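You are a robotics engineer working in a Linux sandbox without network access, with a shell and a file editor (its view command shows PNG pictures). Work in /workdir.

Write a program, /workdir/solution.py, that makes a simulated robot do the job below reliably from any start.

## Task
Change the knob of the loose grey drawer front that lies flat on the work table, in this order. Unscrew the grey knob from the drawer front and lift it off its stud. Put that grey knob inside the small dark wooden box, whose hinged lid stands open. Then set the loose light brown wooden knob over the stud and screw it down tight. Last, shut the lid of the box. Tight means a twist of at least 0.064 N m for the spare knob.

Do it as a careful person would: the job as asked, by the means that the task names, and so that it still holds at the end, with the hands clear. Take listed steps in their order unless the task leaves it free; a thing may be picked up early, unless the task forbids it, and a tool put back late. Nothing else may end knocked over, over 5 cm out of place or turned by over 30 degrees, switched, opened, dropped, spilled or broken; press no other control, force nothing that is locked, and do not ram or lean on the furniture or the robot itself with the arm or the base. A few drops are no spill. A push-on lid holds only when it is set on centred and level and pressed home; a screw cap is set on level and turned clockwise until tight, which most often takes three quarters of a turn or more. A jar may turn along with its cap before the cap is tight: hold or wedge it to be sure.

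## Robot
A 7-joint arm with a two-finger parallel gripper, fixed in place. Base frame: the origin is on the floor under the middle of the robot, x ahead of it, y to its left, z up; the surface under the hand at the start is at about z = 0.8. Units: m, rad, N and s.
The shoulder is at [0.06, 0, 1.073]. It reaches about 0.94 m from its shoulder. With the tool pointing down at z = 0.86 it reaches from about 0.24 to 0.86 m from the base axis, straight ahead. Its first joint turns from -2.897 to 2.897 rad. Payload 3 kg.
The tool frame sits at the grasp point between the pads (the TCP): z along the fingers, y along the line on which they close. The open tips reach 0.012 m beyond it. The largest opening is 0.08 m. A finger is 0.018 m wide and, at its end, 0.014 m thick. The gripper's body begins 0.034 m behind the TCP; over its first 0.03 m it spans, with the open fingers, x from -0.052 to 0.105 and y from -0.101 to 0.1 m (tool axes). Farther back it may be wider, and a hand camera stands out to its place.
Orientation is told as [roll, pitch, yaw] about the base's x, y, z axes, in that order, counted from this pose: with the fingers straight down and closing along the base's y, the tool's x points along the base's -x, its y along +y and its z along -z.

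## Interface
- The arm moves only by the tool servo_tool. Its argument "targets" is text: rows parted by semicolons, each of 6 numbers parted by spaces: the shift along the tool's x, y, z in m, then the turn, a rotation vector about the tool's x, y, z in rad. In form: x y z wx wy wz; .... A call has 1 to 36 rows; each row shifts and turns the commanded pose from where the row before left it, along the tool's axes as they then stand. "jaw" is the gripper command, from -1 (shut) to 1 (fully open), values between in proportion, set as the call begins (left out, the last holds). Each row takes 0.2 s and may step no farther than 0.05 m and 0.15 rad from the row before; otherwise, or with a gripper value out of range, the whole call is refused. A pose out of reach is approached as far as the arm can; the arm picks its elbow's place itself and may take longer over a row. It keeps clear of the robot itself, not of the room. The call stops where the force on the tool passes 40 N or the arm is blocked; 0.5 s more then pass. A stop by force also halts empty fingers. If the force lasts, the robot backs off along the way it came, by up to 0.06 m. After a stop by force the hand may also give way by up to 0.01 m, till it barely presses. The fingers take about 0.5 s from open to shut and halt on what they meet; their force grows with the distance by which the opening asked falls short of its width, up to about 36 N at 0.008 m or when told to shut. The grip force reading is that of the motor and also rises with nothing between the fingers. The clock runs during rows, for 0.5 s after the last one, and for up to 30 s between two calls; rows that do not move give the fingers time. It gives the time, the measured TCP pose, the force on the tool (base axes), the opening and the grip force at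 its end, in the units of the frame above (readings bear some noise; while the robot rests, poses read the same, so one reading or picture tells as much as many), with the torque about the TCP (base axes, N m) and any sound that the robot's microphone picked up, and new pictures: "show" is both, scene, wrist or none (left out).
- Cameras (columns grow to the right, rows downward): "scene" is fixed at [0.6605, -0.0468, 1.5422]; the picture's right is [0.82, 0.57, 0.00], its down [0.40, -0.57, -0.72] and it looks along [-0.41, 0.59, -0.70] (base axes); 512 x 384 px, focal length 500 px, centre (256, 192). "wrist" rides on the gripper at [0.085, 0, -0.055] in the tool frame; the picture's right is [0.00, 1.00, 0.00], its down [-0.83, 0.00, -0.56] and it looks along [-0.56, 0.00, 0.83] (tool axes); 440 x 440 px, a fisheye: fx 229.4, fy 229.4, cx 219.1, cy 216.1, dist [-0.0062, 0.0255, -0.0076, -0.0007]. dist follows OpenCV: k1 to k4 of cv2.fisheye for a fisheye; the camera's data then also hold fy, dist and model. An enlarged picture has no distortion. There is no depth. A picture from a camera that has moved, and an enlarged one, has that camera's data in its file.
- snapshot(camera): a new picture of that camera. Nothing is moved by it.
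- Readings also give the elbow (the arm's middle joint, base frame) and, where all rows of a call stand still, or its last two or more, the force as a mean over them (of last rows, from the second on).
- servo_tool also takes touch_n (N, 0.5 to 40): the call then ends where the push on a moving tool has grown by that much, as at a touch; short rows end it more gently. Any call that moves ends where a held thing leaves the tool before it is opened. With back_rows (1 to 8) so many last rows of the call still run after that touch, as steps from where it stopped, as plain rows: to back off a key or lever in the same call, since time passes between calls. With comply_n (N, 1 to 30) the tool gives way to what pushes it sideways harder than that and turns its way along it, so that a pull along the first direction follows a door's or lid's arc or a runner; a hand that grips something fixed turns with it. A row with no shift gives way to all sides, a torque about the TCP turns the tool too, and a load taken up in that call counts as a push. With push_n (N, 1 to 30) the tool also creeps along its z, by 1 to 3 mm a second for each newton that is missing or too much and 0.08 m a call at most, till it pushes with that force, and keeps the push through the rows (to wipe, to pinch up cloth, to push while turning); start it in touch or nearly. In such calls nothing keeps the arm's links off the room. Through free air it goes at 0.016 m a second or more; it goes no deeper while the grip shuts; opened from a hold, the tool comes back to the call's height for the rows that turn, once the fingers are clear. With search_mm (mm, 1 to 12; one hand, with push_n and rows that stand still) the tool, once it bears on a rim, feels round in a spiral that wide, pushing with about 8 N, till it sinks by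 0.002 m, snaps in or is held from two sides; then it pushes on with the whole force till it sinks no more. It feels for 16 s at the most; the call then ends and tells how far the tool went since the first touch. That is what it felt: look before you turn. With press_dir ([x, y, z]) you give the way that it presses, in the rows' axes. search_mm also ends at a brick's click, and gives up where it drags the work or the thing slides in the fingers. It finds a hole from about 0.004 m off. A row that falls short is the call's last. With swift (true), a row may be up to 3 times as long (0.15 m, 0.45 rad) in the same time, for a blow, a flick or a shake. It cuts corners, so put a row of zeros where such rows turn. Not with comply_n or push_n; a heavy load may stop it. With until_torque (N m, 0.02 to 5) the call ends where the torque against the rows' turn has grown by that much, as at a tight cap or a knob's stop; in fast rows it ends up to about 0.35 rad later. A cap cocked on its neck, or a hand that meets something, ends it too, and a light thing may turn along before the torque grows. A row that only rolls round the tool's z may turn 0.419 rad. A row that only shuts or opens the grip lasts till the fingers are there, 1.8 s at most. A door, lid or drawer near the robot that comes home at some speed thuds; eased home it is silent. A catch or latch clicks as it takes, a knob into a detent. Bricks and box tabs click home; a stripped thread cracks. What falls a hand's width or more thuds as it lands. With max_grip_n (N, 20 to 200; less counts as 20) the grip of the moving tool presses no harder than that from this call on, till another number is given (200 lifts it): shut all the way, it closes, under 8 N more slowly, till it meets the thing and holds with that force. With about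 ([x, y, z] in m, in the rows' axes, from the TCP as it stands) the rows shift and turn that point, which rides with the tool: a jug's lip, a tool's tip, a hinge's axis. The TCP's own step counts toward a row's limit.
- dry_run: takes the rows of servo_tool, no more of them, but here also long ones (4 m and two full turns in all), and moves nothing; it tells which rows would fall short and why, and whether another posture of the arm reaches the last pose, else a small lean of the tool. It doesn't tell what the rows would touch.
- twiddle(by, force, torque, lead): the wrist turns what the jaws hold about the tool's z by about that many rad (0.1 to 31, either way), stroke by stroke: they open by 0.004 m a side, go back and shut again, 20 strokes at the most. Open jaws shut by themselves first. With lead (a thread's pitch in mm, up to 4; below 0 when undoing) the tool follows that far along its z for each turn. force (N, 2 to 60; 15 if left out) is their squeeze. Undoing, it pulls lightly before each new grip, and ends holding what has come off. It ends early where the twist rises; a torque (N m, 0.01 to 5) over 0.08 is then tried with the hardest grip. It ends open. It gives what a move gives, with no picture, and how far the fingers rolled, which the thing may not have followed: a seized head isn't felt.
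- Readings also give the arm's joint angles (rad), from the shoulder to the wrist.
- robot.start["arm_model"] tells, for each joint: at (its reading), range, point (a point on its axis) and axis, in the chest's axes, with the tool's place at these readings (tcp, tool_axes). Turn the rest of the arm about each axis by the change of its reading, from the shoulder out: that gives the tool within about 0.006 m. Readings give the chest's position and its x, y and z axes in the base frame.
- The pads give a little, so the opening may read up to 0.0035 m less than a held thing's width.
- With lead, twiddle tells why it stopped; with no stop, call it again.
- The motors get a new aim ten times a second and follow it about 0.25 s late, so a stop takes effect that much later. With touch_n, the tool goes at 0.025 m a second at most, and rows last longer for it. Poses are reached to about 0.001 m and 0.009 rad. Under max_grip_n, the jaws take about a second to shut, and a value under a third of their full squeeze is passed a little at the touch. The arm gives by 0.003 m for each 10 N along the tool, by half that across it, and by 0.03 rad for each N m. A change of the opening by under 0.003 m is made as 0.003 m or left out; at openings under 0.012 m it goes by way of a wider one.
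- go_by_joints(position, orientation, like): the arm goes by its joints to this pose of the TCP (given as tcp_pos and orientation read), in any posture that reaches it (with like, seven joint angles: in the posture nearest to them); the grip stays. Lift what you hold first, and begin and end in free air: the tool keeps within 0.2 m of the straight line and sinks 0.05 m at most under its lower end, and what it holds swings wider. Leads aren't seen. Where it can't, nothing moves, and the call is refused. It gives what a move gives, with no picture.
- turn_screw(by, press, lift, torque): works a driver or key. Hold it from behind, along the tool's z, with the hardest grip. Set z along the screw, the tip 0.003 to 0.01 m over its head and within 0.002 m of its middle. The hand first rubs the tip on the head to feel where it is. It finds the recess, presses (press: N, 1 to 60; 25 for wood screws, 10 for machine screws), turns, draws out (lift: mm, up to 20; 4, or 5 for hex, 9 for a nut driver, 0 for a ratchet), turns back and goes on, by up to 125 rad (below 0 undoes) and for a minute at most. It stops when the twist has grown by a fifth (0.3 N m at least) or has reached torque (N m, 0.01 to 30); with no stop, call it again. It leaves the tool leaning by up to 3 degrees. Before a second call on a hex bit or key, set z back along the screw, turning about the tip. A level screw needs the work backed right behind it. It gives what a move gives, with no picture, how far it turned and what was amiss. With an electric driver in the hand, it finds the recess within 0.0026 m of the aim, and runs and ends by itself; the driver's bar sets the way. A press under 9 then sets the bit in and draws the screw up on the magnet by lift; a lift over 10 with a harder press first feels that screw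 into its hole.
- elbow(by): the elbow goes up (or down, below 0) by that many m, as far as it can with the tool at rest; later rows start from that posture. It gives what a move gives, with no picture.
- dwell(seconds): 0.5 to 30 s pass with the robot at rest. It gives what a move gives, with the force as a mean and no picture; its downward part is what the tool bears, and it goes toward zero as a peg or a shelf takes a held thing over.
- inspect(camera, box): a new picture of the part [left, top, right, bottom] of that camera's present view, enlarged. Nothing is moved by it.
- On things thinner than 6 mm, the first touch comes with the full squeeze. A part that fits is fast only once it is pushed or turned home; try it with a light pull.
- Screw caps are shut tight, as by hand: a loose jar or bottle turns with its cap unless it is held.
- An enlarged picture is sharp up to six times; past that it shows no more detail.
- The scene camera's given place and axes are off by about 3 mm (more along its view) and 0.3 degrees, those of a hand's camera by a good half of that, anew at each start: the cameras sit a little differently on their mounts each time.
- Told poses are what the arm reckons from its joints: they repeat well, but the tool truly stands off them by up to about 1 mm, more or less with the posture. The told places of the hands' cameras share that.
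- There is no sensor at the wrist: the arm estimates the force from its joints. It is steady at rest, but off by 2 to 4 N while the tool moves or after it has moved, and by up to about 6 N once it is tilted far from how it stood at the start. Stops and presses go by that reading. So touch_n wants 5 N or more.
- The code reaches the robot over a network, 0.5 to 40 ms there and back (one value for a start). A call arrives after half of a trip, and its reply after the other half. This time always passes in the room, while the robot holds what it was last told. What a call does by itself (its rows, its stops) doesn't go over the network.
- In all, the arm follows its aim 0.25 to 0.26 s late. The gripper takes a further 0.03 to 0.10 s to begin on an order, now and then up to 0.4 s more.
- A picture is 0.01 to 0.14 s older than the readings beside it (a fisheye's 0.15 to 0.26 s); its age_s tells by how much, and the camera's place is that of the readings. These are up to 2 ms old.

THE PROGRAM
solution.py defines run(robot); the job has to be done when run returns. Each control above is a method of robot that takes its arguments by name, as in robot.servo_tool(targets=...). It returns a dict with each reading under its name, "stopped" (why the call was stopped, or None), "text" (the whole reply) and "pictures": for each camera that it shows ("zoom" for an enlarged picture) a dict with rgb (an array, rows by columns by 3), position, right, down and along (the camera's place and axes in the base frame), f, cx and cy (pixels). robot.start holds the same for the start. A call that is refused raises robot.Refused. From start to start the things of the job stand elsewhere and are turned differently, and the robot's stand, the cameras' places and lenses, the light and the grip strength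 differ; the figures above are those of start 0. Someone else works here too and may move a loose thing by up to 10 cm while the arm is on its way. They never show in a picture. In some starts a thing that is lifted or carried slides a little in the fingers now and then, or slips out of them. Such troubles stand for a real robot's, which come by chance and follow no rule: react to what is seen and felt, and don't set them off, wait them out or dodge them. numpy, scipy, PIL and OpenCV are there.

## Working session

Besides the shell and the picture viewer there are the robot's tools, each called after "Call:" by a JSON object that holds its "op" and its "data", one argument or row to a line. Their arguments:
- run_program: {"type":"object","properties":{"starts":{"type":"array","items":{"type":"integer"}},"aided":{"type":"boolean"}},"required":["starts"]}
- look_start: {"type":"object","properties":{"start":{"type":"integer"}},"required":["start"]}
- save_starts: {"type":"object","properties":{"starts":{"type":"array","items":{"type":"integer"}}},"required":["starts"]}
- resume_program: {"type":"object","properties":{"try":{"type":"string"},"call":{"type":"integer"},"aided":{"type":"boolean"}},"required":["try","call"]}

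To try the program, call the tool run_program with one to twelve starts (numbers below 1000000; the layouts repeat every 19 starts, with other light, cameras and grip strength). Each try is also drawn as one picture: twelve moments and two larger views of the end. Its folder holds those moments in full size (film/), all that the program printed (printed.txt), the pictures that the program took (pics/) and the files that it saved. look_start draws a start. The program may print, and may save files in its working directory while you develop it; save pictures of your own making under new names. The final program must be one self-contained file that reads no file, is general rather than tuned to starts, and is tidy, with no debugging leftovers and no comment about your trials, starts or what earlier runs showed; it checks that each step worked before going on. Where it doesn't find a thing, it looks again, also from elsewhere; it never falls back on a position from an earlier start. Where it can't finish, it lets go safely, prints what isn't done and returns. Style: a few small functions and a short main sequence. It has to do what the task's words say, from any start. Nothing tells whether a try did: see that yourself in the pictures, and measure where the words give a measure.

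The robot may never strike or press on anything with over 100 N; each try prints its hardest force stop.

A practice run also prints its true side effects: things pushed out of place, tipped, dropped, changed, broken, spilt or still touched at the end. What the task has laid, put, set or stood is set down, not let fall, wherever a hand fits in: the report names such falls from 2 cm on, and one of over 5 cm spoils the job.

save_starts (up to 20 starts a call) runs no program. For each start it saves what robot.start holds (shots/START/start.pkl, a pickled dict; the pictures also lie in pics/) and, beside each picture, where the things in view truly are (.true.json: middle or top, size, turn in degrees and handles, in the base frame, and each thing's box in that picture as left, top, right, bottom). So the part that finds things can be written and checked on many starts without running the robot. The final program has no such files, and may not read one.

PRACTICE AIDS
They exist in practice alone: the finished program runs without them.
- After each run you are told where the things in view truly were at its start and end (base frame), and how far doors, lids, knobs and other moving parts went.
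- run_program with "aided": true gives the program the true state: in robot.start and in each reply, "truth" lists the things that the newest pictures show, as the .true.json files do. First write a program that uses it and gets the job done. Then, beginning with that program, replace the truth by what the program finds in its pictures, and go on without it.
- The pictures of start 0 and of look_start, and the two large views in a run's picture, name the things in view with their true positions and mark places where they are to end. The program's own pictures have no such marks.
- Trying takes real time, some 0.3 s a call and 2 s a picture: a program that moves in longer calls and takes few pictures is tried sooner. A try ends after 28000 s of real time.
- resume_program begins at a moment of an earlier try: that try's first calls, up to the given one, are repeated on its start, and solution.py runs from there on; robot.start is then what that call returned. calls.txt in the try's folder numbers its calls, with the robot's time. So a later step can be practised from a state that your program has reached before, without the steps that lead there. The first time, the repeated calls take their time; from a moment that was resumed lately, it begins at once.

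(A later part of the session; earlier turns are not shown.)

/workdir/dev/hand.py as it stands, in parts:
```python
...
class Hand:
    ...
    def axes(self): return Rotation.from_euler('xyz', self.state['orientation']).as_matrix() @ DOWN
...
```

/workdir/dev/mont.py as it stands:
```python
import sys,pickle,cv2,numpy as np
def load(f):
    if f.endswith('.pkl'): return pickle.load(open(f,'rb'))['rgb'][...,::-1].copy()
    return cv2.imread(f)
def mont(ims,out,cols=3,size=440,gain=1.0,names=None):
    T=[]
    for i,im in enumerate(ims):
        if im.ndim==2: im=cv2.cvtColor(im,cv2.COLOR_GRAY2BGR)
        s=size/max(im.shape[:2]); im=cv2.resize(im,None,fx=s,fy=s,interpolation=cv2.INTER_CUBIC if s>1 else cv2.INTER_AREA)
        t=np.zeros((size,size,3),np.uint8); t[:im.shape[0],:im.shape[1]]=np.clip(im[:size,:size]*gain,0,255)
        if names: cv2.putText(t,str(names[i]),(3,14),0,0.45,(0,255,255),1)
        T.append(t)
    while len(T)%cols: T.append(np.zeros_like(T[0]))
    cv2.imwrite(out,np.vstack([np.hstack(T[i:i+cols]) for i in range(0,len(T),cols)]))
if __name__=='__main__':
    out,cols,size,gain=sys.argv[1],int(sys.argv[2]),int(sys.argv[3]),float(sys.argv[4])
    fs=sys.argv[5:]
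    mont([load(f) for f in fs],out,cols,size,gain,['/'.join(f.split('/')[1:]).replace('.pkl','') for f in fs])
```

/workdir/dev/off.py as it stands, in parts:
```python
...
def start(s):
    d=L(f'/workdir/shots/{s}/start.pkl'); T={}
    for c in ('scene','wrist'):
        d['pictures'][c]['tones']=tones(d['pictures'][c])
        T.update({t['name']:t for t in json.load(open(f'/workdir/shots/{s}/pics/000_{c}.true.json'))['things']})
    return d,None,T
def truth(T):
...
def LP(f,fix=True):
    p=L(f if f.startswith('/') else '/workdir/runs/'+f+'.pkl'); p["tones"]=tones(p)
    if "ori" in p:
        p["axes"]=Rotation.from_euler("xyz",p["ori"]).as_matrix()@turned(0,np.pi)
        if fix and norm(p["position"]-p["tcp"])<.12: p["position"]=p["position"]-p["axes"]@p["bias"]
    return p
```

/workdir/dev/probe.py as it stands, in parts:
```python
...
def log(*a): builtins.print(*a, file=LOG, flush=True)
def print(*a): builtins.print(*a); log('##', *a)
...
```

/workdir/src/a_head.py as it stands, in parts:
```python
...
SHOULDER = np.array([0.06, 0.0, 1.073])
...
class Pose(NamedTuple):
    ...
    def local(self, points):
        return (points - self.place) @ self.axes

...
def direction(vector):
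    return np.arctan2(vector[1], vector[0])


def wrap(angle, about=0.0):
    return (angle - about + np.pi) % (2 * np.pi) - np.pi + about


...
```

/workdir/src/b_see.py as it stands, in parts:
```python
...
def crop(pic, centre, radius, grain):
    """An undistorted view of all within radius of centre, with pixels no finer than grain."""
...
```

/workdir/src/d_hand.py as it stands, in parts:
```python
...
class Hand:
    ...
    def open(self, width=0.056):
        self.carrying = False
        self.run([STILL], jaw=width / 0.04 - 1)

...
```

```bash
cd /workdir; cat src/c_plan.py src/d_hand.py
```

```text
# Keeping clear. A setting of the hand is x, y, z, its yaw and its tip about x and y.

# Blocks as low corner, high corner and rounding. In tool axes: the gripper's body in two parts,
# the camera's bracket, the flange and the fingers. The wrist has axes of its own.
HAND = [((-0.03, -0.102, -0.105), (0.03, 0.102, -0.034), 0),
        ((-0.03, -0.085, -0.15), (0.03, 0.085, -0.105), 0),
        ((-0.052, -0.02, -0.1), (0.105, 0.02, -0.036), 0),
        ((0, 0, -0.2), (0, 0, -0.15), 0.046),
        ((-0.01, -0.045, -0.034), (0.01, 0.045, 0.012), 0)]
WRIST = (-0.05, -0.08, 0), (0.04, 0, 0), 0.052
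CORNERS = np.vstack([lattice(*zip(low, high)) for low, high, _ in HAND[:3]])
BOX_TOP = np.vstack([lattice(np.linspace(-0.05, 0.05, 11), np.linspace(-0.075, 0.075, 16), [RIM]),
                     on_lid(lattice(np.linspace(0, 0.1, 11), np.linspace(-0.075, 0.075, 16),
                                    (0, 0.012)), LID_OPEN), *BOX.shape[2:]])
FRONT_TOP = lattice(np.linspace(-0.14, 0.14, 15), np.linspace(-0.07, 0.07, 8), [PANEL - TABLE])


def tool_at(setting):
    """The tool's pose: fingers down and camera opposite the yaw's heading, then tipped."""
    return Pose(setting[:3], rotation([*setting[4:], 0]) @ turned(setting[3], np.pi))


def setting_of(tool, near):
    """The setting for a pose of the tool, with the yaw closest to near."""
    tip = np.cross(tool.axes[:, 2], UP) / np.sinc(np.arccos(min(-tool.axes[2, 2], 1)) / np.pi)
    return np.r_[tool.place, wrap(direction(-rotation(-tip) @ tool.axes[:, 0]), near), tip[:2]]


def leaning(place, yaw, lean=0.0):
    """A setting whose fingers lean towards the yaw's heading."""
    return np.r_[place, yaw, lean * heading(yaw - np.pi / 2)[:2]]


def backed(setting, distance):
    return np.r_[tool_at(setting).apply(-distance * UP), setting[3:]]


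def raised(setting, height):
    return backed(setting, max(0, height - setting[2]) / np.cos(norm(setting[4:])))


def easy_yaw(place):
    """The yaw that leaves the last joint in the middle of its range."""
    return direction(place - SHOULDER) + 0.85


def between(*stations, pace=0.035):
    """Settings along straight legs, close enough to each other to be rows."""
    way = []
    for start, goal in zip(stations, stations[1:]):
        count = max(norm((goal - start)[:3]) / pace, norm((goal - start)[3:]) / 0.125)
        way.extend(np.linspace(start, goal, int(count) + 2) if count else [])
    return way or [stations[-1]]


def wrist(tool):
    along = tool.axes[:, 2]
    flange = tool.place - 0.207 * along
    side = unit(np.cross(along, flange - SHOULDER))
    out = np.cross(side, along)
    return Pose(flange - 0.088 * out, np.array([out, side, along]).T)


def distances(points, low, high, rounding):
    beyond = np.maximum(low - points, points - high)
    return norm(beyond.clip(0), axis=1) + beyond.max(1).clip(None, 0) - rounding


def gap(tool, points, count=1):
    """The mean distance between the hand and so many of the points that are nearest to it."""
    points = points[np.abs(points - tool.apply(-0.1 * UP)).max(1) < 0.25]
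    gaps = np.min([distances(wrist(tool).local(points), *WRIST),
                   *(distances(tool.local(points), *block) for block in HAND)], axis=0)
    return np.sort(np.r_[gaps, np.ones(count)])[:count].mean()


# The robot

class Hand:
    def __init__(self, robot):
        self.robot, self.state, self.carrying = robot, robot.start, False

    @property
    def pose(self):
        axes = Rotation.from_euler('xyz', self.state['orientation']).as_matrix() @ turned(0, np.pi)
        return Pose(np.array(self.state['tcp_pos']), axes)

    @property
    def setting(self):
        bearing = direction(self.pose.place - SHOULDER)
        return setting_of(self.pose, bearing - self.state['joint angles'][6])

    @property
    def holding(self):
        return self.carrying and self.state['gripper_width'] > 0.012

    def run(self, rows, **options):
        """Run rows; True if they ended early at a touch or twist that the options watch for."""
        for first in range(0, len(rows), 36):
            text = ';'.join(' '.join(f'{v:.5f}' for v in row) for row in rows[first:first + 36])
            self.state = self.robot.servo_tool(targets=text, **options)
            if self.state['stopped']:
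                if 'asked' in self.state['stopped']:
                    return True
                raise Mishap(self.state['stopped'])
        return False

    def follow(self, way, **options):
        poses = [self.pose, *map(tool_at, way)]
        steps = [a.inverse().then(b) for a, b in zip(poses, poses[1:])]
        return self.run([np.r_[step.place, Rotation.from_matrix(step.axes).as_rotvec()]
                         for step in steps] + [STILL], **options)

    def move(self, goal, pace=0.02):
        self.follow(between(self.setting, goal, pace=pace))

    def feel(self, goal):
        """Move slowly and stop at a touch; tells how far short of the goal that was."""
        self.follow(between(self.setting, goal, pace=0.004), touch_n=7)
        return norm(goal[:3] - self.pose.place)

    def creep(self, goal):
        if self.feel(goal) > 0.004:
            raise Mishap('the hand met something')

    def rise(self, height, rest=0):
        self.run([np.r_[height / 2 * self.pose.axes[2], 0, 0, 0]] * 2 + [STILL] * rest)

    def roll(self, angle, pace=0.4, **options):
        """Turn clockwise, as seen from above."""
        count = int(abs(angle) / pace) + 1
        return self.run([np.r_[np.zeros(5), angle / count]] * count, **options)

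    def open(self, width=0.056):
        self.carrying = False
        self.run([STILL], jaw=width / 0.04 - 1)

    def grip(self, force=20):
        self.run([STILL], jaw=-1, max_grip_n=force)
        if not 0.012 < self.state['gripper_width'] < 0.042:
            raise Mishap('the fingers missed their hold')

    def lifts_front(self):
        """Raise the knob by a hair, feel whether the drawer front hangs on it, and put it back."""
        self.rise(0.0075, rest=3)
        weight = -self.state['mean force'][2]
        self.rise(-0.0075)
        return weight > 3.2


class Cell:
    """What is known about the table: it finds things and keeps the hand clear of them."""

    def __init__(self, robot):
        self.robot, self.hand = robot, Hand(robot)
        self.known, self.clutter = {}, np.zeros((0, 3))
        self.bias = np.zeros(3)
        self.lens, self.mount = robot.start['pictures']['wrist'], self.hand.pose

    def look(self, camera='wrist', box=None):
        reply = self.robot.inspect(camera=camera, box=box) if box else self.robot.snapshot(camera=camera)
        pic = reply['pictures']['zoom' if box else camera]
        shift = self.hand.pose.axes @ self.bias * (camera == 'wrist')
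        return dict(pic, tones=tones(pic), position=np.array(pic['position']) - shift)

    def zoom(self, place, radius):
        place = self.mount.apply(self.hand.pose.local(place))
        half = max(37, self.lens['f'] * radius / norm(place - self.lens['position']))
        middle = project(self.lens, place).clip(half, len(self.lens['rgb']) - half)
        return self.look(box=[int(edge) for edge in (*(middle - half), *(middle + half))])

    def overviews(self, bearings):
        """Pictures from high above: of the near part of the table, then of its far part."""
        for radius, lean, order in (0.62, 0, 1), (0.77, -0.4, -1):
            for bearing in bearings[::order]:
                place = SHOULDER * (1, 1, 0) + radius * heading(bearing) + 1.25 * UP
                self.go(leaning(place, bearing + np.pi, lean))
                yield self.look()

    def views(self, centre):
        """Pictures in which to seek a thing, each with how far from the centre to seek it."""
        yield self.look(), 0.21
        yield self.look('scene'), 0.9
        for pic in self.overviews(direction(centre - SHOULDER) + np.array([0, -0.4, 0.4])):
            yield pic, 0.6

    def find(self, thing, views=()):
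        """Look where the thing was, then all over the scene, then from other places."""
        centre = self.known.get(thing.name, self.hand.pose).place
        for pic, radius in chain(views, self.views(centre)):
            spots = ground(centre, radius)
            if thing.shape is KNOB:
                panel = lattice((-0.09, 0, 0.09), [0], [PANEL - TABLE])
                spots = np.vstack([spots, self.known[FRONT.name].apply(panel)])
            pose = locate(pic, thing, spots)
            if pose:
                self.known[thing.name] = pose
                return pose
        raise Mishap(f'the {thing.name} is not to be seen')

    def measure(self, thing, guess, span=0.0):
        """A knob's exact pose from close by, if it is near the guess and tilted within span."""
        tilts = np.arange(-span, span + 0.01, 0.15)
        thing = thing._replace(least=min(thing.least, 0.55), stances=[
            Pose(np.zeros(3), guess.axes @ rotation(tilt)) for tilt in lattice(tilts, tilts, [0])])
        return locate(self.zoom(guess.place, 0.045), thing, [guess.place],
                      reach=0.016, depth=0.013, tilt=0.13 * (span > 0))

    def risk(self, setting):
        """Zero with room to spare, about one when things get tight."""
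        tool = tool_at(setting)
        room = [(gap(tool, self.clutter, 4) - 0.03) / 0.03,
                (tool.apply(CORNERS)[:, 2].min() - TABLE - 0.015) / 0.008,
                (0.706 - norm(wrist(tool).place - SHOULDER)) / 0.006]
        for thing, top, margin in (BOX, BOX_TOP, 0.03), (FRONT, FRONT_TOP, 0.008):
            if thing.name in self.known:
                room.append(2 * (gap(tool, self.known[thing.name].apply(top)) / margin - 1))
        return (np.minimum(room, 0) ** 2).sum()

    def safest(self, options):
        """Of the options, given as (cost, settings), the settings with the least cost and risk."""
        least, choice = np.inf, None
        for cost, way in sorted(options, key=lambda option: option[0]):
            if cost >= least:
                break
            risks = [self.risk(setting) for setting in way]
            if cost + max(risks) + np.mean(risks) < least:
                least, choice = cost + max(risks) + np.mean(risks), way
        return choice

    def go(self, goal):
        """Back off, cross over at the lowest safe height and come in along the fingers."""
        start, options = self.hand.setting, []
        for height in np.arange(0.895, 1.15, 0.03):
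            up, down = raised(start, height), raised(goal, height)
            for corner in up, np.r_[up[:3], down[3:]], np.r_[down[:3], up[3:]]:
                way = between(start, up, corner, down, goal)
                options.append((height + 0.001 * len(way), way))
        self.hand.follow(self.safest(options))
        self.hand.move(goal)

    def back_off(self):
        """Let go of all but a knob that is being carried, and rise clear."""
        if not self.hand.holding:
            self.hand.open()
        self.hand.move(raised(self.hand.setting, 0.98))
```

```bash
cd /workdir; cat src/e_steps.py; cat dev/probe.py; cat dev/off.py; cat dev/lg.sh
```

```text
# The job

def attitudes(place):
    """Settings at a place, each with a small cost for how far it winds up the last joint."""
    return [(0.02 * turn ** 2, leaning(place, easy_yaw(place) + turn, lean))
            for turn, lean in lattice(np.linspace(-2.9, 2.9, 59), np.linspace(-0.7, 0.7, 15))]


def tilt_of(axis, other=UP):
    return np.arccos(np.clip(axis @ other, -1, 1))


def seat(cell):
    """The pose of a knob that is screwed right down."""
    return Pose(cell.known[FRONT.name].place + (PANEL - TABLE + STEM) * UP)


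def sweep(cell, place):
    """The least and the greatest yaw of the widest stroke that there is room for."""
    way = cell.safest([(0.05 * abs(middle) - 0.3 * half,
                        [leaning(place, easy_yaw(place) + middle + turn)
                         for turn in np.linspace(-half, half, 25)])
                       for half in (2.1, 1.05, 0.5) for middle in np.linspace(-1, 1, 13) * (2.7 - half)])
    return way[0][3], way[-1][3]


def knob_on_stud(cell, thing, yaw):
    """Hover over the stud and measure the knob on it; None if there is none."""
    cell.go(leaning(seat(cell).place + 0.05 * UP, yaw))
    return cell.measure(thing, seat(cell).nudged(np.r_[0.004 * UP, 0, 0, 0]))


def box_view(cell):
    """Go to where the open box is in full view, and find it afresh."""
    box = cell.known[BOX.name]
    cell.go(at_box(box, (-0.07, 0, 0.25)))
    return cell.find(BOX)


def at_box(box, point):
    """A setting at a point in box coordinates, with the hand's back towards the lid."""
    return leaning(box.apply(point), wrap(direction(-box.axes[:, 0]), easy_yaw(box.place)))


def lies_in(cell, box):
    lit = OLD._replace(colour=(2, 0, 0), least=0.5)
    return locate(cell.zoom(box.place, 0.09), lit, [box.place + 0.008 * UP], reach=0.05) is not None


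def survey(cell):
    """Find the things, and map whatever else stands on the table."""
    scene = cell.look('scene')
    front, box = (cell.find(thing, [(scene, 0.9)]).place for thing in (FRONT, BOX))
    first = direction(front - SHOULDER)
    apart = wrap(direction(box - SHOULDER) - first)
    cell.hand.open()
    pics = list(cell.overviews(first + apart * np.array([-0.4, 0.2, 0.8, 1.4])))
    cell.clutter = clutter([scene, *pics], (front + box) / 2)
    cell.find(FRONT, [(pics[1], 0.21)])
    cell.find(BOX, [(pics[2], 0.21)])
    cell.known[SPARE.name] = cell.known[FRONT.name]
    cell.find(SPARE, [(pics[1], 0.5), (pics[5], 0.5)])


def calibrate(cell):
    """Learn how the hand camera sits on its mount by viewing the old knob from three sides."""
    terms, seen = [], []
    for yaw in np.linspace(*sweep(cell, seat(cell).place), 3)[::-1]:
        knob = knob_on_stud(cell, OLD, yaw)
        if not knob:
            raise Mishap('the grey knob is not where the drawer front was')
        terms.extend(np.c_[np.eye(3)[:, :2], cell.hand.pose.axes])
        seen.extend(knob.place - (PANEL + STEM) * UP)
    solved = np.linalg.lstsq(terms, seen, rcond=None)[0]
    if np.abs(terms @ solved - seen).max() > 0.002:
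        raise Mishap('the views of the grey knob disagree')
    cell.bias += solved[2:]
    cell.known[FRONT.name] = cell.known[FRONT.name]._replace(place=np.r_[solved[:2], TABLE])


def bare_stud(cell):
    tip = seat(cell).place * (1, 1, 0) + STUD_TIP * UP
    stud = locate(cell.zoom(tip, 0.025), STUD, [tip], reach=0.014)
    if not stud:
        raise Mishap('the stud is not to be seen')
    cell.known[FRONT.name] = cell.known[FRONT.name]._replace(place=stud.place * (1, 1, 0) + TABLE * UP)
    return stud.place


def unscrew(cell):
    """Turn the old knob, pressing lightly to keep the front still, until it lifts off alone."""
    hand = cell.hand
    low, high = sweep(cell, seat(cell).place)
    knob = knob_on_stud(cell, OLD, low)
    if knob:
        hand.creep(leaning(knob.place, low))
        for _ in range(int(150 / (high - low))):
            hand.grip()
            hand.rise(-0.0015)
            hand.roll(low - high)
            if not hand.lifts_front() and not hand.lifts_front():
                break
            hand.open()
            hand.rise(0.0015 + LEAD * (high - low))
            hand.roll(high - low)
        else:
            raise Mishap('the grey knob does not come loose')
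        hand.carrying = True
        hand.move(raised(hand.setting, STUD_TIP + STEM + 0.035), pace=0.008)
    bare_stud(cell)


def fetch(cell, thing):
    """Pick up a knob, as nearly along its axis as there is room for; gives its pose in the hand."""
    hand, knob = cell.hand, cell.find(thing)
    options = []
    for cost, setting in attitudes(knob.place + 0.001 * UP):
        axis = knob.axes[:, 2] @ tool_at(setting).axes
        options.append((cost + 30 * axis[1] ** 2 + 0.5 * tilt_of(-axis), [setting, backed(setting, 0.06)]))
    grasp, hover = cell.safest(options)
    cell.go(hover)
    knob = cell.measure(thing, knob, 0.15)
    if not knob:
        raise Mishap(f'the {thing.name} has moved')
    grasp[:3] = knob.place + 0.001 * UP
    hand.move(backed(grasp, 0.035))
    hand.creep(grasp)
    hand.grip(30)
    hand.carrying = True
    cell.held = hand.pose.inverse().then(knob)
    hand.move(backed(grasp, 0.06), pace=0.012)


def stow(cell):
    """Set the old knob down in the box."""
    hand = cell.hand
    if not hand.holding:
        if lies_in(cell, box_view(cell)):
            return
        fetch(cell, OLD)
    box = box_view(cell)
    hand.move(at_box(box, (0.013, 0, 0.25)))
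    hand.creep(at_box(box, (0.013, 0, 0.0435)))
    hand.open(0.05)
    hand.move(at_box(box, (0.013, 0, 0.25)))
    if not lies_in(cell, box_view(cell)):
        raise Mishap('the grey knob is not in the box')


def held_knob(cell):
    """Measure anew how the spare knob sits in the fingers."""
    knob = cell.hand.holding and cell.measure(SPARE, cell.hand.pose.then(cell.held), 0.45)
    if not knob:
        raise Mishap('the wooden knob has slipped')
    cell.held = cell.hand.pose.inverse().then(knob)
    return cell.held


def set_aside(cell):
    """Put the knob in the hand down on the drawer front, as upright as there is room for."""
    options = []
    for spot in cell.known[FRONT.name].apply(lattice((-0.07, 0.07), [0], [PANEL - TABLE])):
        for cost, setting in attitudes(spot):
            knob = tool_at(setting).then(cell.held)
            setting[:3] += spot - knob.place + (knob.place[2] - knob.apply(np.vstack(KNOB))[:, 2].min()) * UP
            options.append((cost + 2 * tilt_of(knob.axes[:, 2]), [setting, setting + np.r_[0.04 * UP, 0, 0, 0]]))
    down, hover = cell.safest(options)
    cell.go(hover)
    cell.hand.feel(down - np.r_[0.003 * UP, 0, 0, 0])
    cell.hand.open()
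    cell.hand.move(raised(cell.hand.setting, 0.98))


def upright(held, foot, spin):
    """The setting that holds the knob upright with its foot at a place."""
    axis = -held.axes[:, 2]
    level = Pose(held.place, rotation(np.cross(UP, axis) / np.sinc(tilt_of(axis) / np.pi)))
    return setting_of(Pose(foot + STEM * UP, turned(spin, np.pi)).then(level.inverse()), spin)


def start_thread(cell):
    """Set the spare knob on the stud and turn it until the thread has caught."""
    hand = cell.hand
    while not hand.holding or tilt_of(held_knob(cell).axes[:, 2], -UP) > 0.4:
        if hand.holding:
            set_aside(cell)
        fetch(cell, SPARE)
    tip, turn = seat(cell).place * (1, 1, 0) + STUD_TIP * UP, np.linspace(0, -2, 19)
    spins = easy_yaw(tip) + np.linspace(-0.6, 2.6, 17)
    spin = cell.safest([(0.02 * (spin - spins[8]) ** 2, [upright(cell.held, tip, s) for s in spin + turn])
                        for spin in spins])[0][3]
    cell.go(upright(cell.held, tip + 0.03 * UP, spin))
    tip, held = bare_stud(cell), held_knob(cell)
    for height in 0.005, 0.004:
        hand.move(upright(held, tip + height * UP, spin), pace=0.008)
    if not 0.002 < hand.feel(upright(held, tip - 0.005 * UP, spin)) < 0.009:
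        raise Mishap('the wooden knob missed the stud')
    tip[2] = hand.pose.then(held).place[2] - STEM
    hand.follow([upright(held, tip - 0.0015 * UP, s) for s in spin + turn])
    if not (hand.lifts_front() and hand.lifts_front()):
        hand.move(raised(hand.setting, 0.9), pace=0.008)
        raise Mishap('the thread did not catch')
    hand.open()
    hand.move(backed(hand.setting, 0.04))


def twist(hand):
    """The torque that the knob stands against a further slow turn."""
    torques = []
    for _ in range(5):
        hand.roll(0.05, pace=0.03)
        torques.append(hand.state['torque'][2])
    return np.mean(torques[1:])


def tighten(cell):
    """Screw the spare knob down until it stands a twist well over the one that is asked for."""
    hand = cell.hand
    low, high = sweep(cell, seat(cell).place)
    knob = knob_on_stud(cell, SPARE, high)
    if not knob:
        raise Mishap('the wooden knob is not on the stud')
    hand.creep(leaning(knob.place, high))
    for _ in range(int(150 / (high - low))):
        hand.grip()
        hand.rise(-0.0018)
        if hand.roll(high - low, until_torque=0.2) and twist(hand) > 0.18:
            break
        angle = high - hand.setting[3]
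        hand.open()
        hand.rise(0.0018 - LEAD * angle)
        hand.roll(-angle)
    else:
        raise Mishap('the wooden knob does not get tight')
    hand.open()
    knob = knob_on_stud(cell, SPARE, hand.setting[3])
    if not knob or knob.place[2] > PANEL + STEM + 0.002:
        raise Mishap('the wooden knob is not down on the drawer front')


def shut_lid(cell):
    """Take the lid by its tab and ease it down."""
    hand, box = cell.hand, box_view(cell)
    if not lies_in(cell, box):
        raise Mishap('the grey knob is not in the box')
    arc = [at_box(box, on_lid((0.112, 0, 0.0065), angle) + 0.006 * UP)
           for angle in np.radians(np.r_[np.linspace(100, 10, 24), np.linspace(10, -1, 34)])]
    hand.move(backed(arc[0], 0.03))
    hand.creep(arc[0])
    hand.grip()
    hand.follow(arc[:24])
    hand.follow(arc[24:], touch_n=6)
    hand.open()
    cell.go(at_box(box, (-0.07, 0, 0.25)))
    pic = cell.look()
    if agreement(pic, BOX._replace(shape=box_shape(0)), box) < agreement(pic, BOX, box):
        raise Mishap('the lid is still open')


def attempt(cell, step):
    """Do a step, looking again and starting over after each mishap."""
    for number in range(8):
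        try:
            if number:
                cell.back_off()
                cell.find(BOX)
                cell.find(FRONT)
            step(cell)
            return True
        except (Mishap, cell.robot.Refused) as mishap:
            print(f'{step.__name__}: {mishap}')
    return False


def run(robot):
    cell = Cell(robot)
    steps = [survey, calibrate, unscrew, stow, start_thread, tighten, shut_lid]
    while steps and attempt(cell, steps[0]):
        steps.pop(0)
    if steps:
        print('Not done:', ', '.join(step.__name__ for step in steps))


# ---- practice only
import builtins, pickle, time, re, traceback
np.set_printoptions(precision=2, suppress=True, linewidth=200)
LOG = open('log.txt', 'w')
def log(*a): builtins.print(*a, file=LOG, flush=True)
def print(*a): builtins.print(*a); log('##', *a)
TR = {}
class Proxy:
    def __init__(s, r):
        s.r, s.start, s.Refused, s.n, s.k, s.last = r, r.start, r.Refused, 0, 0, r.start; s.note(r.start)
    def note(s, r):
        for t in r.get('truth', []):
            o = TR.get(t['name'])
            if o and 'knob' not in t['name'] and norm(np.subtract(o['centre'], t['centre'])) > .006 or o and norm(np.subtract(o['centre'], t['centre'])) > .02:
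                log('   MOVED', t['name'], o['centre'], o.get('yaw'), '->', t['centre'], t.get('yaw'), t.get('tilt'), t.get('now'))
            TR[t['name']] = t
    def servo_tool(s, **k):
        s.n += 1; r = s.last = s.r.servo_tool(**k); n = k.pop('targets').count(';') + 1
        log(f"{s.n:3d} t{r['t']:.0f} n{n}", k or '', r['tcp_pos'], r['orientation'], 'F', r.get('mean force') or r['contact_force'], 'M' if r.get('mean force') else '', 'T', r['torque'][2], 'w', r['gripper_width'], 'q7', r['joint angles'][6], re.findall('heard.*', r['text']) or '', r['stopped'] or '')
        return r
    def keep(s, r, cam):
        s.n += 1; s.note(r); s.k += 1; p = list(r['pictures'].values())[0]
        pickle.dump(dict(p, truth=dict(TR), tcp=s.last['tcp_pos'], ori=s.last['orientation'], bias=CELL.bias.copy(), known={k: tuple(v) for k, v in CELL.known.items()}), open(f'p{s.k:02d}.pkl', 'wb'))
        log(f'{s.n:3d} pic p{s.k:02d} {cam}'); return r
    def snapshot(s, **k): return s.keep(s.r.snapshot(**k), k['camera'])
    def inspect(s, **k): return s.keep(s.r.inspect(**k), 'zoom')
NAMES = {'drawer front': 'spare drawer front', 'box': 'keepsake box', 'grey knob': 'wooden knob', 'wooden knob': 'spare knob', 'stud': 'spare drawer front'}
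def locate(pic, thing, spots, reach=0.065, depth=0.0, tilt=0.0, _f=locate):
    t0 = time.process_time(); seen = []
    global agreement
    a0 = agreement
    def agreement(p, t, q): v = a0(p, t, q); seen.append((v, q)); return v
    try: pose = _f(pic, thing, spots, reach, depth, tilt)
    finally: agreement = a0
    seen = best(seen, 99); e = ''
    if seen:
        v, q = seen[0]; other = max([0] + [a for a, p in seen if norm(p.place - q.place) > .03 or thing.name == 'box' and p.axes[:, 0] @ q.axes[:, 0] < .95])
        e = f'{v:.2f}/{other:.2f} at {q.place * 1000} yaw {np.degrees(direction(q.axes[:, 0])):.1f} tilt {np.degrees(np.arccos(min(1, q.axes[2, 2]))):.1f}'
        t = TR.get(NAMES[thing.name])
        if t:
            c = np.array(t['centre']); m = q.apply(-.0085 * UP) if thing.shape is KNOB else np.r_[q.place[:2], c[2]]
            e += f" err {(m - c) * 1000} true yaw {t.get('yaw')} tilt {t.get('tilt')}"
    log('   locate', thing.name, 'OK' if pose else 'NONE', e, f'{time.process_time() - t0:.1f}s')
    return pose
def safest(s, options, _f=Cell.safest):
    t0 = time.process_time(); way = _f(s, options); r = [s.risk(x) for x in way]
    log('   plan', len(way), f'risk {max(r):.2f} top {max(x[2] for x in way):.3f}', way[0], way[-1], f'{time.process_time() - t0:.1f}s'); return way
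Cell.safest = safest
def attempt(cell, step, _f=attempt):
    global CELL
    CELL = cell; log('=====', step.__name__, 'bias', cell.bias * 1000); return _f(cell, step)
def run(robot, _f=run):
    try: _f(Proxy(robot))
    except Exception: log(traceback.format_exc()); raise
import sys,pickle,json,time,glob,warnings
sys.path.insert(0,'/workdir/dev')
for f in sorted(glob.glob('/workdir/src/[a-z]_*.py')): exec(open(f).read())
from mont import mont
np.set_printoptions(precision=2,suppress=True,linewidth=200)
L=lambda f: pickle.load(open(f,'rb'))
def start(s):
    d=L(f'/workdir/shots/{s}/start.pkl'); T={}
    for c in ('scene','wrist'):
        d['pictures'][c]['tones']=tones(d['pictures'][c])
        T.update({t['name']:t for t in json.load(open(f'/workdir/shots/{s}/pics/000_{c}.true.json'))['things']})
    return d,None,T
def truth(T):
    o={}
    if 'spare drawer front' in T: t=T['spare drawer front']; o['front']=Pose(np.r_[t['centre'][:2],.8],turned(np.radians(t['yaw'])))
    if 'keepsake box' in T and 'keepsake box lid' in T:
        t=T['keepsake box']; y=np.radians(t['yaw']+90); B=np.r_[t['centre'][:2],.8]
        if heading(y)@(B-T['keepsake box lid']['pivot'])<0: y+=np.pi
        o['box']=Pose(B,turned(y))
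    for k,n in(('spare','spare knob'),('old','wooden knob')):
        if n in T: o[k]=Pose(np.array(T[n]['centre'])+.0085*UP)
    return o
def draw(pic,items,k=1,gain=1.3):
    im=cv2.resize(np.clip(pic['rgb'][...,::-1]*gain,0,255).astype(np.uint8),None,fx=k,fy=k,interpolation=cv2.INTER_CUBIC)
    for shape,pose,c in items:
        m,r=extent(shape); v=crop(pic,pose.apply(m),r*1.3,r/60)
        for u,w in project(pic,outline(v,shape,pose)[0]): cv2.circle(im,(int((u+.5)*k),int((w+.5)*k)),0 if k==1 else 1,c,-1)
    return im
def scored(pic,thing,spots,reach=.065,depth=0,tilt=0):
    rough = best([match for spot in spots for match in candidates(pic, thing, spot, reach)], 12)
    poses = [refine(pic, thing.shape, pose, freedom(pic, thing, pose, depth, tilt)) for _, pose in rough]
    return best([(agreement(pic, thing, pose), pose) for pose in poses],99)
def LP(f,fix=True):
    p=L(f if f.startswith('/') else '/workdir/runs/'+f+'.pkl'); p["tones"]=tones(p)
    if "ori" in p:
        p["axes"]=Rotation.from_euler("xyz",p["ori"]).as_matrix()@turned(0,np.pi)
        if fix and norm(p["position"]-p["tcp"])<.12: p["position"]=p["position"]-p["axes"]@p["bias"]
    return p
#!/bin/bash
# non-routine lines of a log
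grep -v "^ *[0-9]* t[0-9]* n" /workdir/runs/$1/log.txt | grep -v " pic p" | cut -c1-${2:-170}
```

```bash
cd /workdir; cat > dev/o17.py <<'E'
exec(open('/workdir/dev/off.py').read())
for s in range(19):
    d,_,T=start(s); o=truth(T)
    if 'box' not in o or 'front' not in o: print(s,'?'); continue
    b,f=o['box'],o['front']; br=direction(b.place-SHOULDER)
    print(s,'box r %.2f'%norm((b.place-SHOULDER)[:2]),'faces %4.0f'%np.degrees(wrap(direction(b.axes[:,0])-br-np.pi)),'stud in box',b.local(f.place)[:2],'front r %.2f'%norm((f.place-SHOULDER)[:2]),'yaw %4.0f'%np.degrees(wrap(2*(direction(f.axes[:,0])-direction(f.place-SHOULDER)-np.pi/2))/2),'spare in front',f.local(o['spare'].place)[:2] if 'spare' in o else '', 'in box', b.local(o['spare'].place)[:2] if 'spare' in o else '')
d,_,T=start(0); print([ (k,v['centre'],v.get('size')) for k,v in T.items()])
E
python3 dev/o17.py; ls runs/015_start6 | head -80 | tr '\n' ' '
```

```text
0 box r 0.60 faces  104 stud in box [-0.33  0.  ] front r 0.61 yaw  -27 spare in front  in box 
1 box r 0.69 faces  169 stud in box [-0.14  0.3 ] front r 0.68 yaw  -29 spare in front  in box 
2 box r 0.63 faces -150 stud in box [0.09 0.24] front r 0.64 yaw  -31 spare in front  in box 
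3 box r 0.56 faces    1 stud in box [-0.06 -0.3 ] front r 0.68 yaw  -29 spare in front  in box 
4 box r 0.56 faces  -68 stud in box [ 0.2  -0.19] front r 0.70 yaw  -23 spare in front  in box 
5 box r 0.66 faces -145 stud in box [0.13 0.27] front r 0.68 yaw  -29 spare in front  in box 
6 box r 0.73 faces  141 stud in box [-0.25  0.14] front r 0.68 yaw  -29 spare in front  in box 
7 box r 0.50 faces   -3 stud in box [ 0.03 -0.34] front r 0.60 yaw  -28 spare in front  in box 
8 box r 0.51 faces -114 stud in box [0.31 0.01] front r 0.68 yaw  -29 spare in front  in box 
9 box r 0.60 faces  -32 stud in box [ 0.08 -0.25] front r 0.70 yaw  -23 spare in front  in box 
10 box r 0.50 faces  163 stud in box [0.04 0.26] front r 0.66 yaw  -25 spare in front  in box 
11 box r 0.63 faces -103 stud in box [0.24 0.16] front r 0.59 yaw  -23 spare in front  in box 
12 box r 0.55 faces  153 stud in box [-0.09  0.33] front r 0.70 yaw  -23 spare in front  in box 
13 box r 0.65 faces  111 stud in box [-0.27  0.05] front r 0.66 yaw  -25 spare in front [-0.1  -0.16] in box [-0.11  0.16]
14 box r 0.64 faces   19 stud in box [-0.05 -0.27] front r 0.66 yaw  -25 spare in front  in box 
15 box r 0.63 faces  -78 stud in box [0.25 0.01] front r 0.61 yaw  -27 spare in front [-0.11 -0.16] in box [ 0.1  -0.11]
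16 box r 0.57 faces  -69 stud in box [ 0.32 -0.11] front r 0.66 yaw  -25 spare in front  in box 
17 box r 0.57 faces  177 stud in box [-0.02  0.33] front r 0.66 yaw  -25 spare in front  in box 
18 box r 0.69 faces  161 stud in box [-0.14  0.28] front r 0.73 yaw  -27 spare in front  in box 
[('spare drawer front', [0.251, 0.583, 0.82], [0.285, 0.151, 0.039]), ('wooden knob', [0.251, 0.583, 0.845], [0.036, 0.035, 0.035]), ('keepsake box', [0.518, 0.392, 0.837], [0.15, 0.1, 0.075]), ('keepsake box lid', [0.464, 0.43, 0.925], None), ('linen spray bottle trigger', [0.495, 0.707, 0.98], None)]
calls.txt film film.png log.txt p01.pkl p02.pkl p03.pkl p04.pkl p05.pkl p06.pkl p07.pkl p08.pkl p09.pkl p10.pkl p11.pkl p12.pkl p13.pkl p14.pkl p15.pkl p16.pkl p17.pkl p18.pkl p19.pkl p20.pkl p21.pkl p22.pkl p23.pkl p24.pkl p25.pkl p26.pkl p27.pkl p28.pkl p29.pkl p30.pkl p31.pkl p32.pkl p33.pkl p34.pkl p35.pkl p36.pkl p37.pkl p38.pkl p39.pkl p40.pkl p41.pkl p42.pkl p43.pkl p44.pkl p45.pkl p46.pkl p47.pkl p48.pkl p49.pkl p50.pkl p51.pkl p52.pkl p53.pkl p54.pkl p55.pkl p56.pkl p57.pkl p58.pkl p59.pkl p60.pkl p61.pkl p62.pkl p63.pkl p64.pkl p65.pkl p66.pkl p67.pkl p68.pkl p69.pkl p70.pkl p71.pkl p72.pkl p73.pkl p74.pkl p75.pkl pics 
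```

View /workdir/start0/pics/000_scene.png

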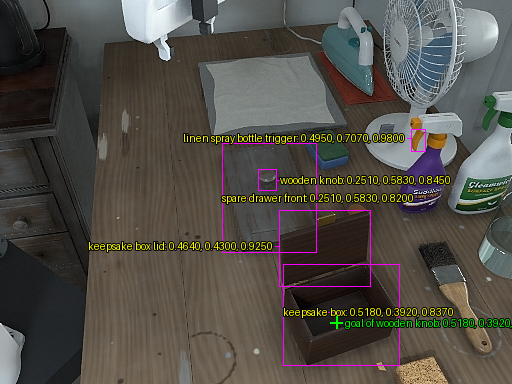

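```bash
cd /workdir; cat > dev/o18.py <<'E'
import re,sys
for run in sys.argv[1:]:
    L=[l for l in open(f'/workdir/runs/{run}/log.txt') if re.match(r' *\d+ t\d+ n',l)]
    def P(l):
        a=re.findall(r'\[([^\]]*)\]',l); return [[float(x) for x in s.split(',')] for s in a[:3]]
    out=[]
    for i,l in enumerate(L):
        if 'max_grip' in l: zg=P(l)[0][2]; fg=P(l)[2][2]
        if ' n5 ' in l and ' M ' in l: out.append('%.1f/%.1f(%.1f)'%((P(l)[0][2]-zg)*1000,P(l)[2][2],fg))
    print(run,' '.join(out))
E
python3 dev/o18.py 015_start0 015_start6; grep -n "=====" runs/015_start0/log.txt; awk '/===== tighten/,0' runs/015_start0/log.txt | grep -n "asked" | head -3 | cut -c1-220; sed -n '/===== start_thread/,/===== tighten/p' runs/015_start0/log.txt | cut -c1-200 | tail -22
```

```text
015_start0 4.2/-4.7(0.8) 4.3/-5.6(0.1) 3.6/-6.2(0.7) 4.1/-6.0(0.5) 3.9/-3.9(0.2) 3.5/-6.1(-0.2) 3.5/-4.5(0.2) 3.6/-5.5(0.5) 4.4/-6.0(1.2) 4.0/-6.9(-0.6) 4.0/-5.9(-0.5) 3.7/-5.0(-0.2) 4.8/-5.0(0.5) 3.9/-5.1(0.0) 4.1/-5.3(0.1) 4.3/-5.5(1.0) 3.9/-5.6(0.5) 3.5/-5.8(-0.3) 3.7/-4.8(-0.2) 3.8/-6.1(0.6) 3.9/-5.3(-0.2) 3.4/-4.5(-0.3) 6.0/-1.2(-0.8) 5.6/1.3(-0.8) 42.8/-6.4(1.6) 42.6/-4.5(1.6)
015_start6 3.9/-6.3(1.3) 3.7/-5.4(-0.1) 3.7/-4.9(0.4) 4.3/-5.6(0.9) 3.6/-5.1(1.8) 3.8/-7.3(-0.7) 3.6/-6.2(0.2) 3.8/-4.6(1.1) 4.2/-5.8(-0.5) 4.3/-6.5(0.1) 3.5/-5.5(0.8) 4.6/-5.1(-2.2) 4.2/-5.4(0.2) 4.3/-5.8(1.2) 4.2/-5.6(0.5) 3.5/-5.8(-0.4) 3.6/-5.7(0.7) 3.4/-6.2(-0.5) 3.5/-6.3(0.1) 3.7/-5.4(-0.3) 3.7/-5.9(0.8) 3.5/-4.5(0.2) 5.8/-0.9(0.1) 6.4/-0.6(0.1)
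1:===== survey bias [0. 0. 0.]
42:===== calibrate bias [0. 0. 0.]
59:===== unscrew bias [-4.65  1.61 -1.36]
254:===== stow bias [-4.65  1.61 -1.36]
279:===== start_thread bias [-4.65  1.61 -1.36]
327:===== tighten bias [-4.65  1.61 -1.36]
625:===== shut_lid bias [-4.65  1.61 -1.36]
78:338 t571 n11 {'until_torque': 0.2} [0.2501, 0.5778, 0.859] [0.0, -0.002, -2.882] F [0.9, -1.7, 0.4]  T 0.13 w 0.0347 q7 -2.143  stopped in row 3: the torque grew by the amount asked; the commanded pose is now the meas
113:373 t623 n11 {'until_torque': 0.2} [0.2503, 0.578, 0.859] [-0.004, -0.004, -2.52] F [0.7, -0.3, -0.2]  T -0.03 w 0.0351 q7 -2.484  stopped in row 3: the torque grew by the amount asked; the commanded pose is now the 
124:384 t635 n11 {'until_torque': 0.2} [0.2501, 0.5777, 0.8606] [0.0, -0.003, 2.704] F [1.4, -1.5, 1.2]  T 0.08 w 0.0345 q7 -1.508  stopped in row 6: the torque grew by the amount asked; the commanded pose is now the mea
251 pic p22 zoom
   locate wooden knob OK 0.83/0.00 at [437.35 620.25 885.75] yaw -9.7 tilt 1.3 err [-0.67 -2.95 -0.75] true yaw 44.0 tilt 0 0.2s
   plan 19 risk 0.00 top 0.865 [0.25 0.58 0.86 3.11 0.   0.02] [ 0.25  0.58  0.86  1.11  0.02 -0.01] 0.0s
   plan 25 risk 0.00 top 0.895 [0.44 0.62 0.89 1.58 0.   0.  ] [0.25 0.58 0.89 3.11 0.   0.02] 0.1s
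252 t429 n26  [0.2487, 0.5838, 0.8947] [0.002, -0.025, 3.096] F [2.3, 0.6, 0.3]  T 0.15 w 0.0344 q7 -1.829  
253 t430 n3  [0.2502, 0.5837, 0.8943] [0.002, -0.025, 3.112] F [0.9, 0.5, 0.8]  T -0.06 w 0.0344 q7 -1.845  
   MOVED spare knob [0.438, 0.623, 0.878] 44.0 -> [0.247, 0.584, 0.887] 132.0 1 None
254 pic p23 zoom
   locate stud OK 0.93/0.00 at [249.69 580.67 839.  ] yaw 0.0 tilt 0.0 err [ 0.69 -1.33  0.  ] true yaw 134.0 tilt 0 0.1s
255 pic p24 zoom
   locate wooden knob OK 0.89/0.00 at [245.64 582.21 892.42] yaw 71.6 tilt 0.3 err [-1.39 -1.81 -3.08] true yaw 132.0 tilt 1 0.2s
256 t432 n5  [0.2542, 0.5817, 0.8724] [-0.005, -0.024, 3.104] F [-0.1, -0.5, 1.0]  T 0.01 w 0.0344 q7 -1.841  
257 t433 n3  [0.2538, 0.582, 0.8708] [0.0, -0.021, 3.108] F [2.2, -0.7, 1.8]  T 0.05 w 0.0344 q7 -1.84  
258 t435 n5 {'touch_n': 7} [0.255, 0.583, 0.8644] [-0.002, -0.021, 3.108] F [0.5, 0.4, 0.4]  T -0.09 w 0.0347 q7 -1.84  stopped in row 5: the force on the tool changed by as much as was asked; the com
259 t440 n20  [0.2492, 0.5764, 0.864] [-0.001, -0.023, 1.108] F [2.7, -1.0, 4.8]  T 0.1 w 0.0345 q7 0.021  
260 t441 n5  [0.2486, 0.5764, 0.8685] [-0.001, -0.023, 1.11] F [2.0, 0.27, -6.43] M T -0.02 w 0.0345 q7 0.023  
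261 t442 n2  [0.2482, 0.577, 0.8641] [-0.001, -0.023, 1.11] F [1.9, -1.0, 2.1]  T 0.11 w 0.0345 q7 0.021  
262 t444 n5  [0.2486, 0.5769, 0.8683] [-0.001, -0.023, 1.11] F [-0.21, -2.35, -4.48] M T -0.1 w 0.0345 q7 0.024  
263 t444 n2  [0.2483, 0.577, 0.8643] [-0.001, -0.023, 1.11] F [0.4, -1.4, 1.8]  T -0.06 w 0.0345 q7 0.023  
264 t445 n1 {'jaw': 0.3999999999999999} [0.2484, 0.5771, 0.8631] [-0.001, -0.023, 1.11] F [1.34, -0.54, 1.76] M T 0.06 w 0.0565 q7 0.023  
265 t447 n4  [0.2482, 0.5756, 0.9029] [-0.001, -0.023, 1.11] F [1.0, 0.3, 0.2]  T 0.02 w 0.0565 q7 0.047  
===== tighten bias [-4.65  1.61 -1.36]
```

```bash
cd /workdir; cat > dev/o19.py <<'E'
exec(open('/workdir/dev/off.py').read())
ims=[]
for f in ['015_start0/p10','015_start0/p11','015_start6/p10','015_start6/p12','015_start0/p03','015_start6/p03','015_start0/p01','015_start6/p01']:
    p=LP(f); o=truth(p['truth'])
    v=crop(dict(p,tones=p['rgb'].astype(np.float32)),o['old'].place,.045 if 'p1' in f else .08,.0003)
    im=cv2.resize(np.clip(np.nan_to_num(v['tones'])[...,::-1]*1.7,0,255).astype(np.uint8),(250,250),interpolation=cv2.INTER_CUBIC); ims.append(im)
cv2.imwrite('/tmp/a.png',np.vstack([np.hstack(ims[:4]),np.hstack(ims[4:])]))
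E
python3 dev/o19.py
```

```text
(no output)
```

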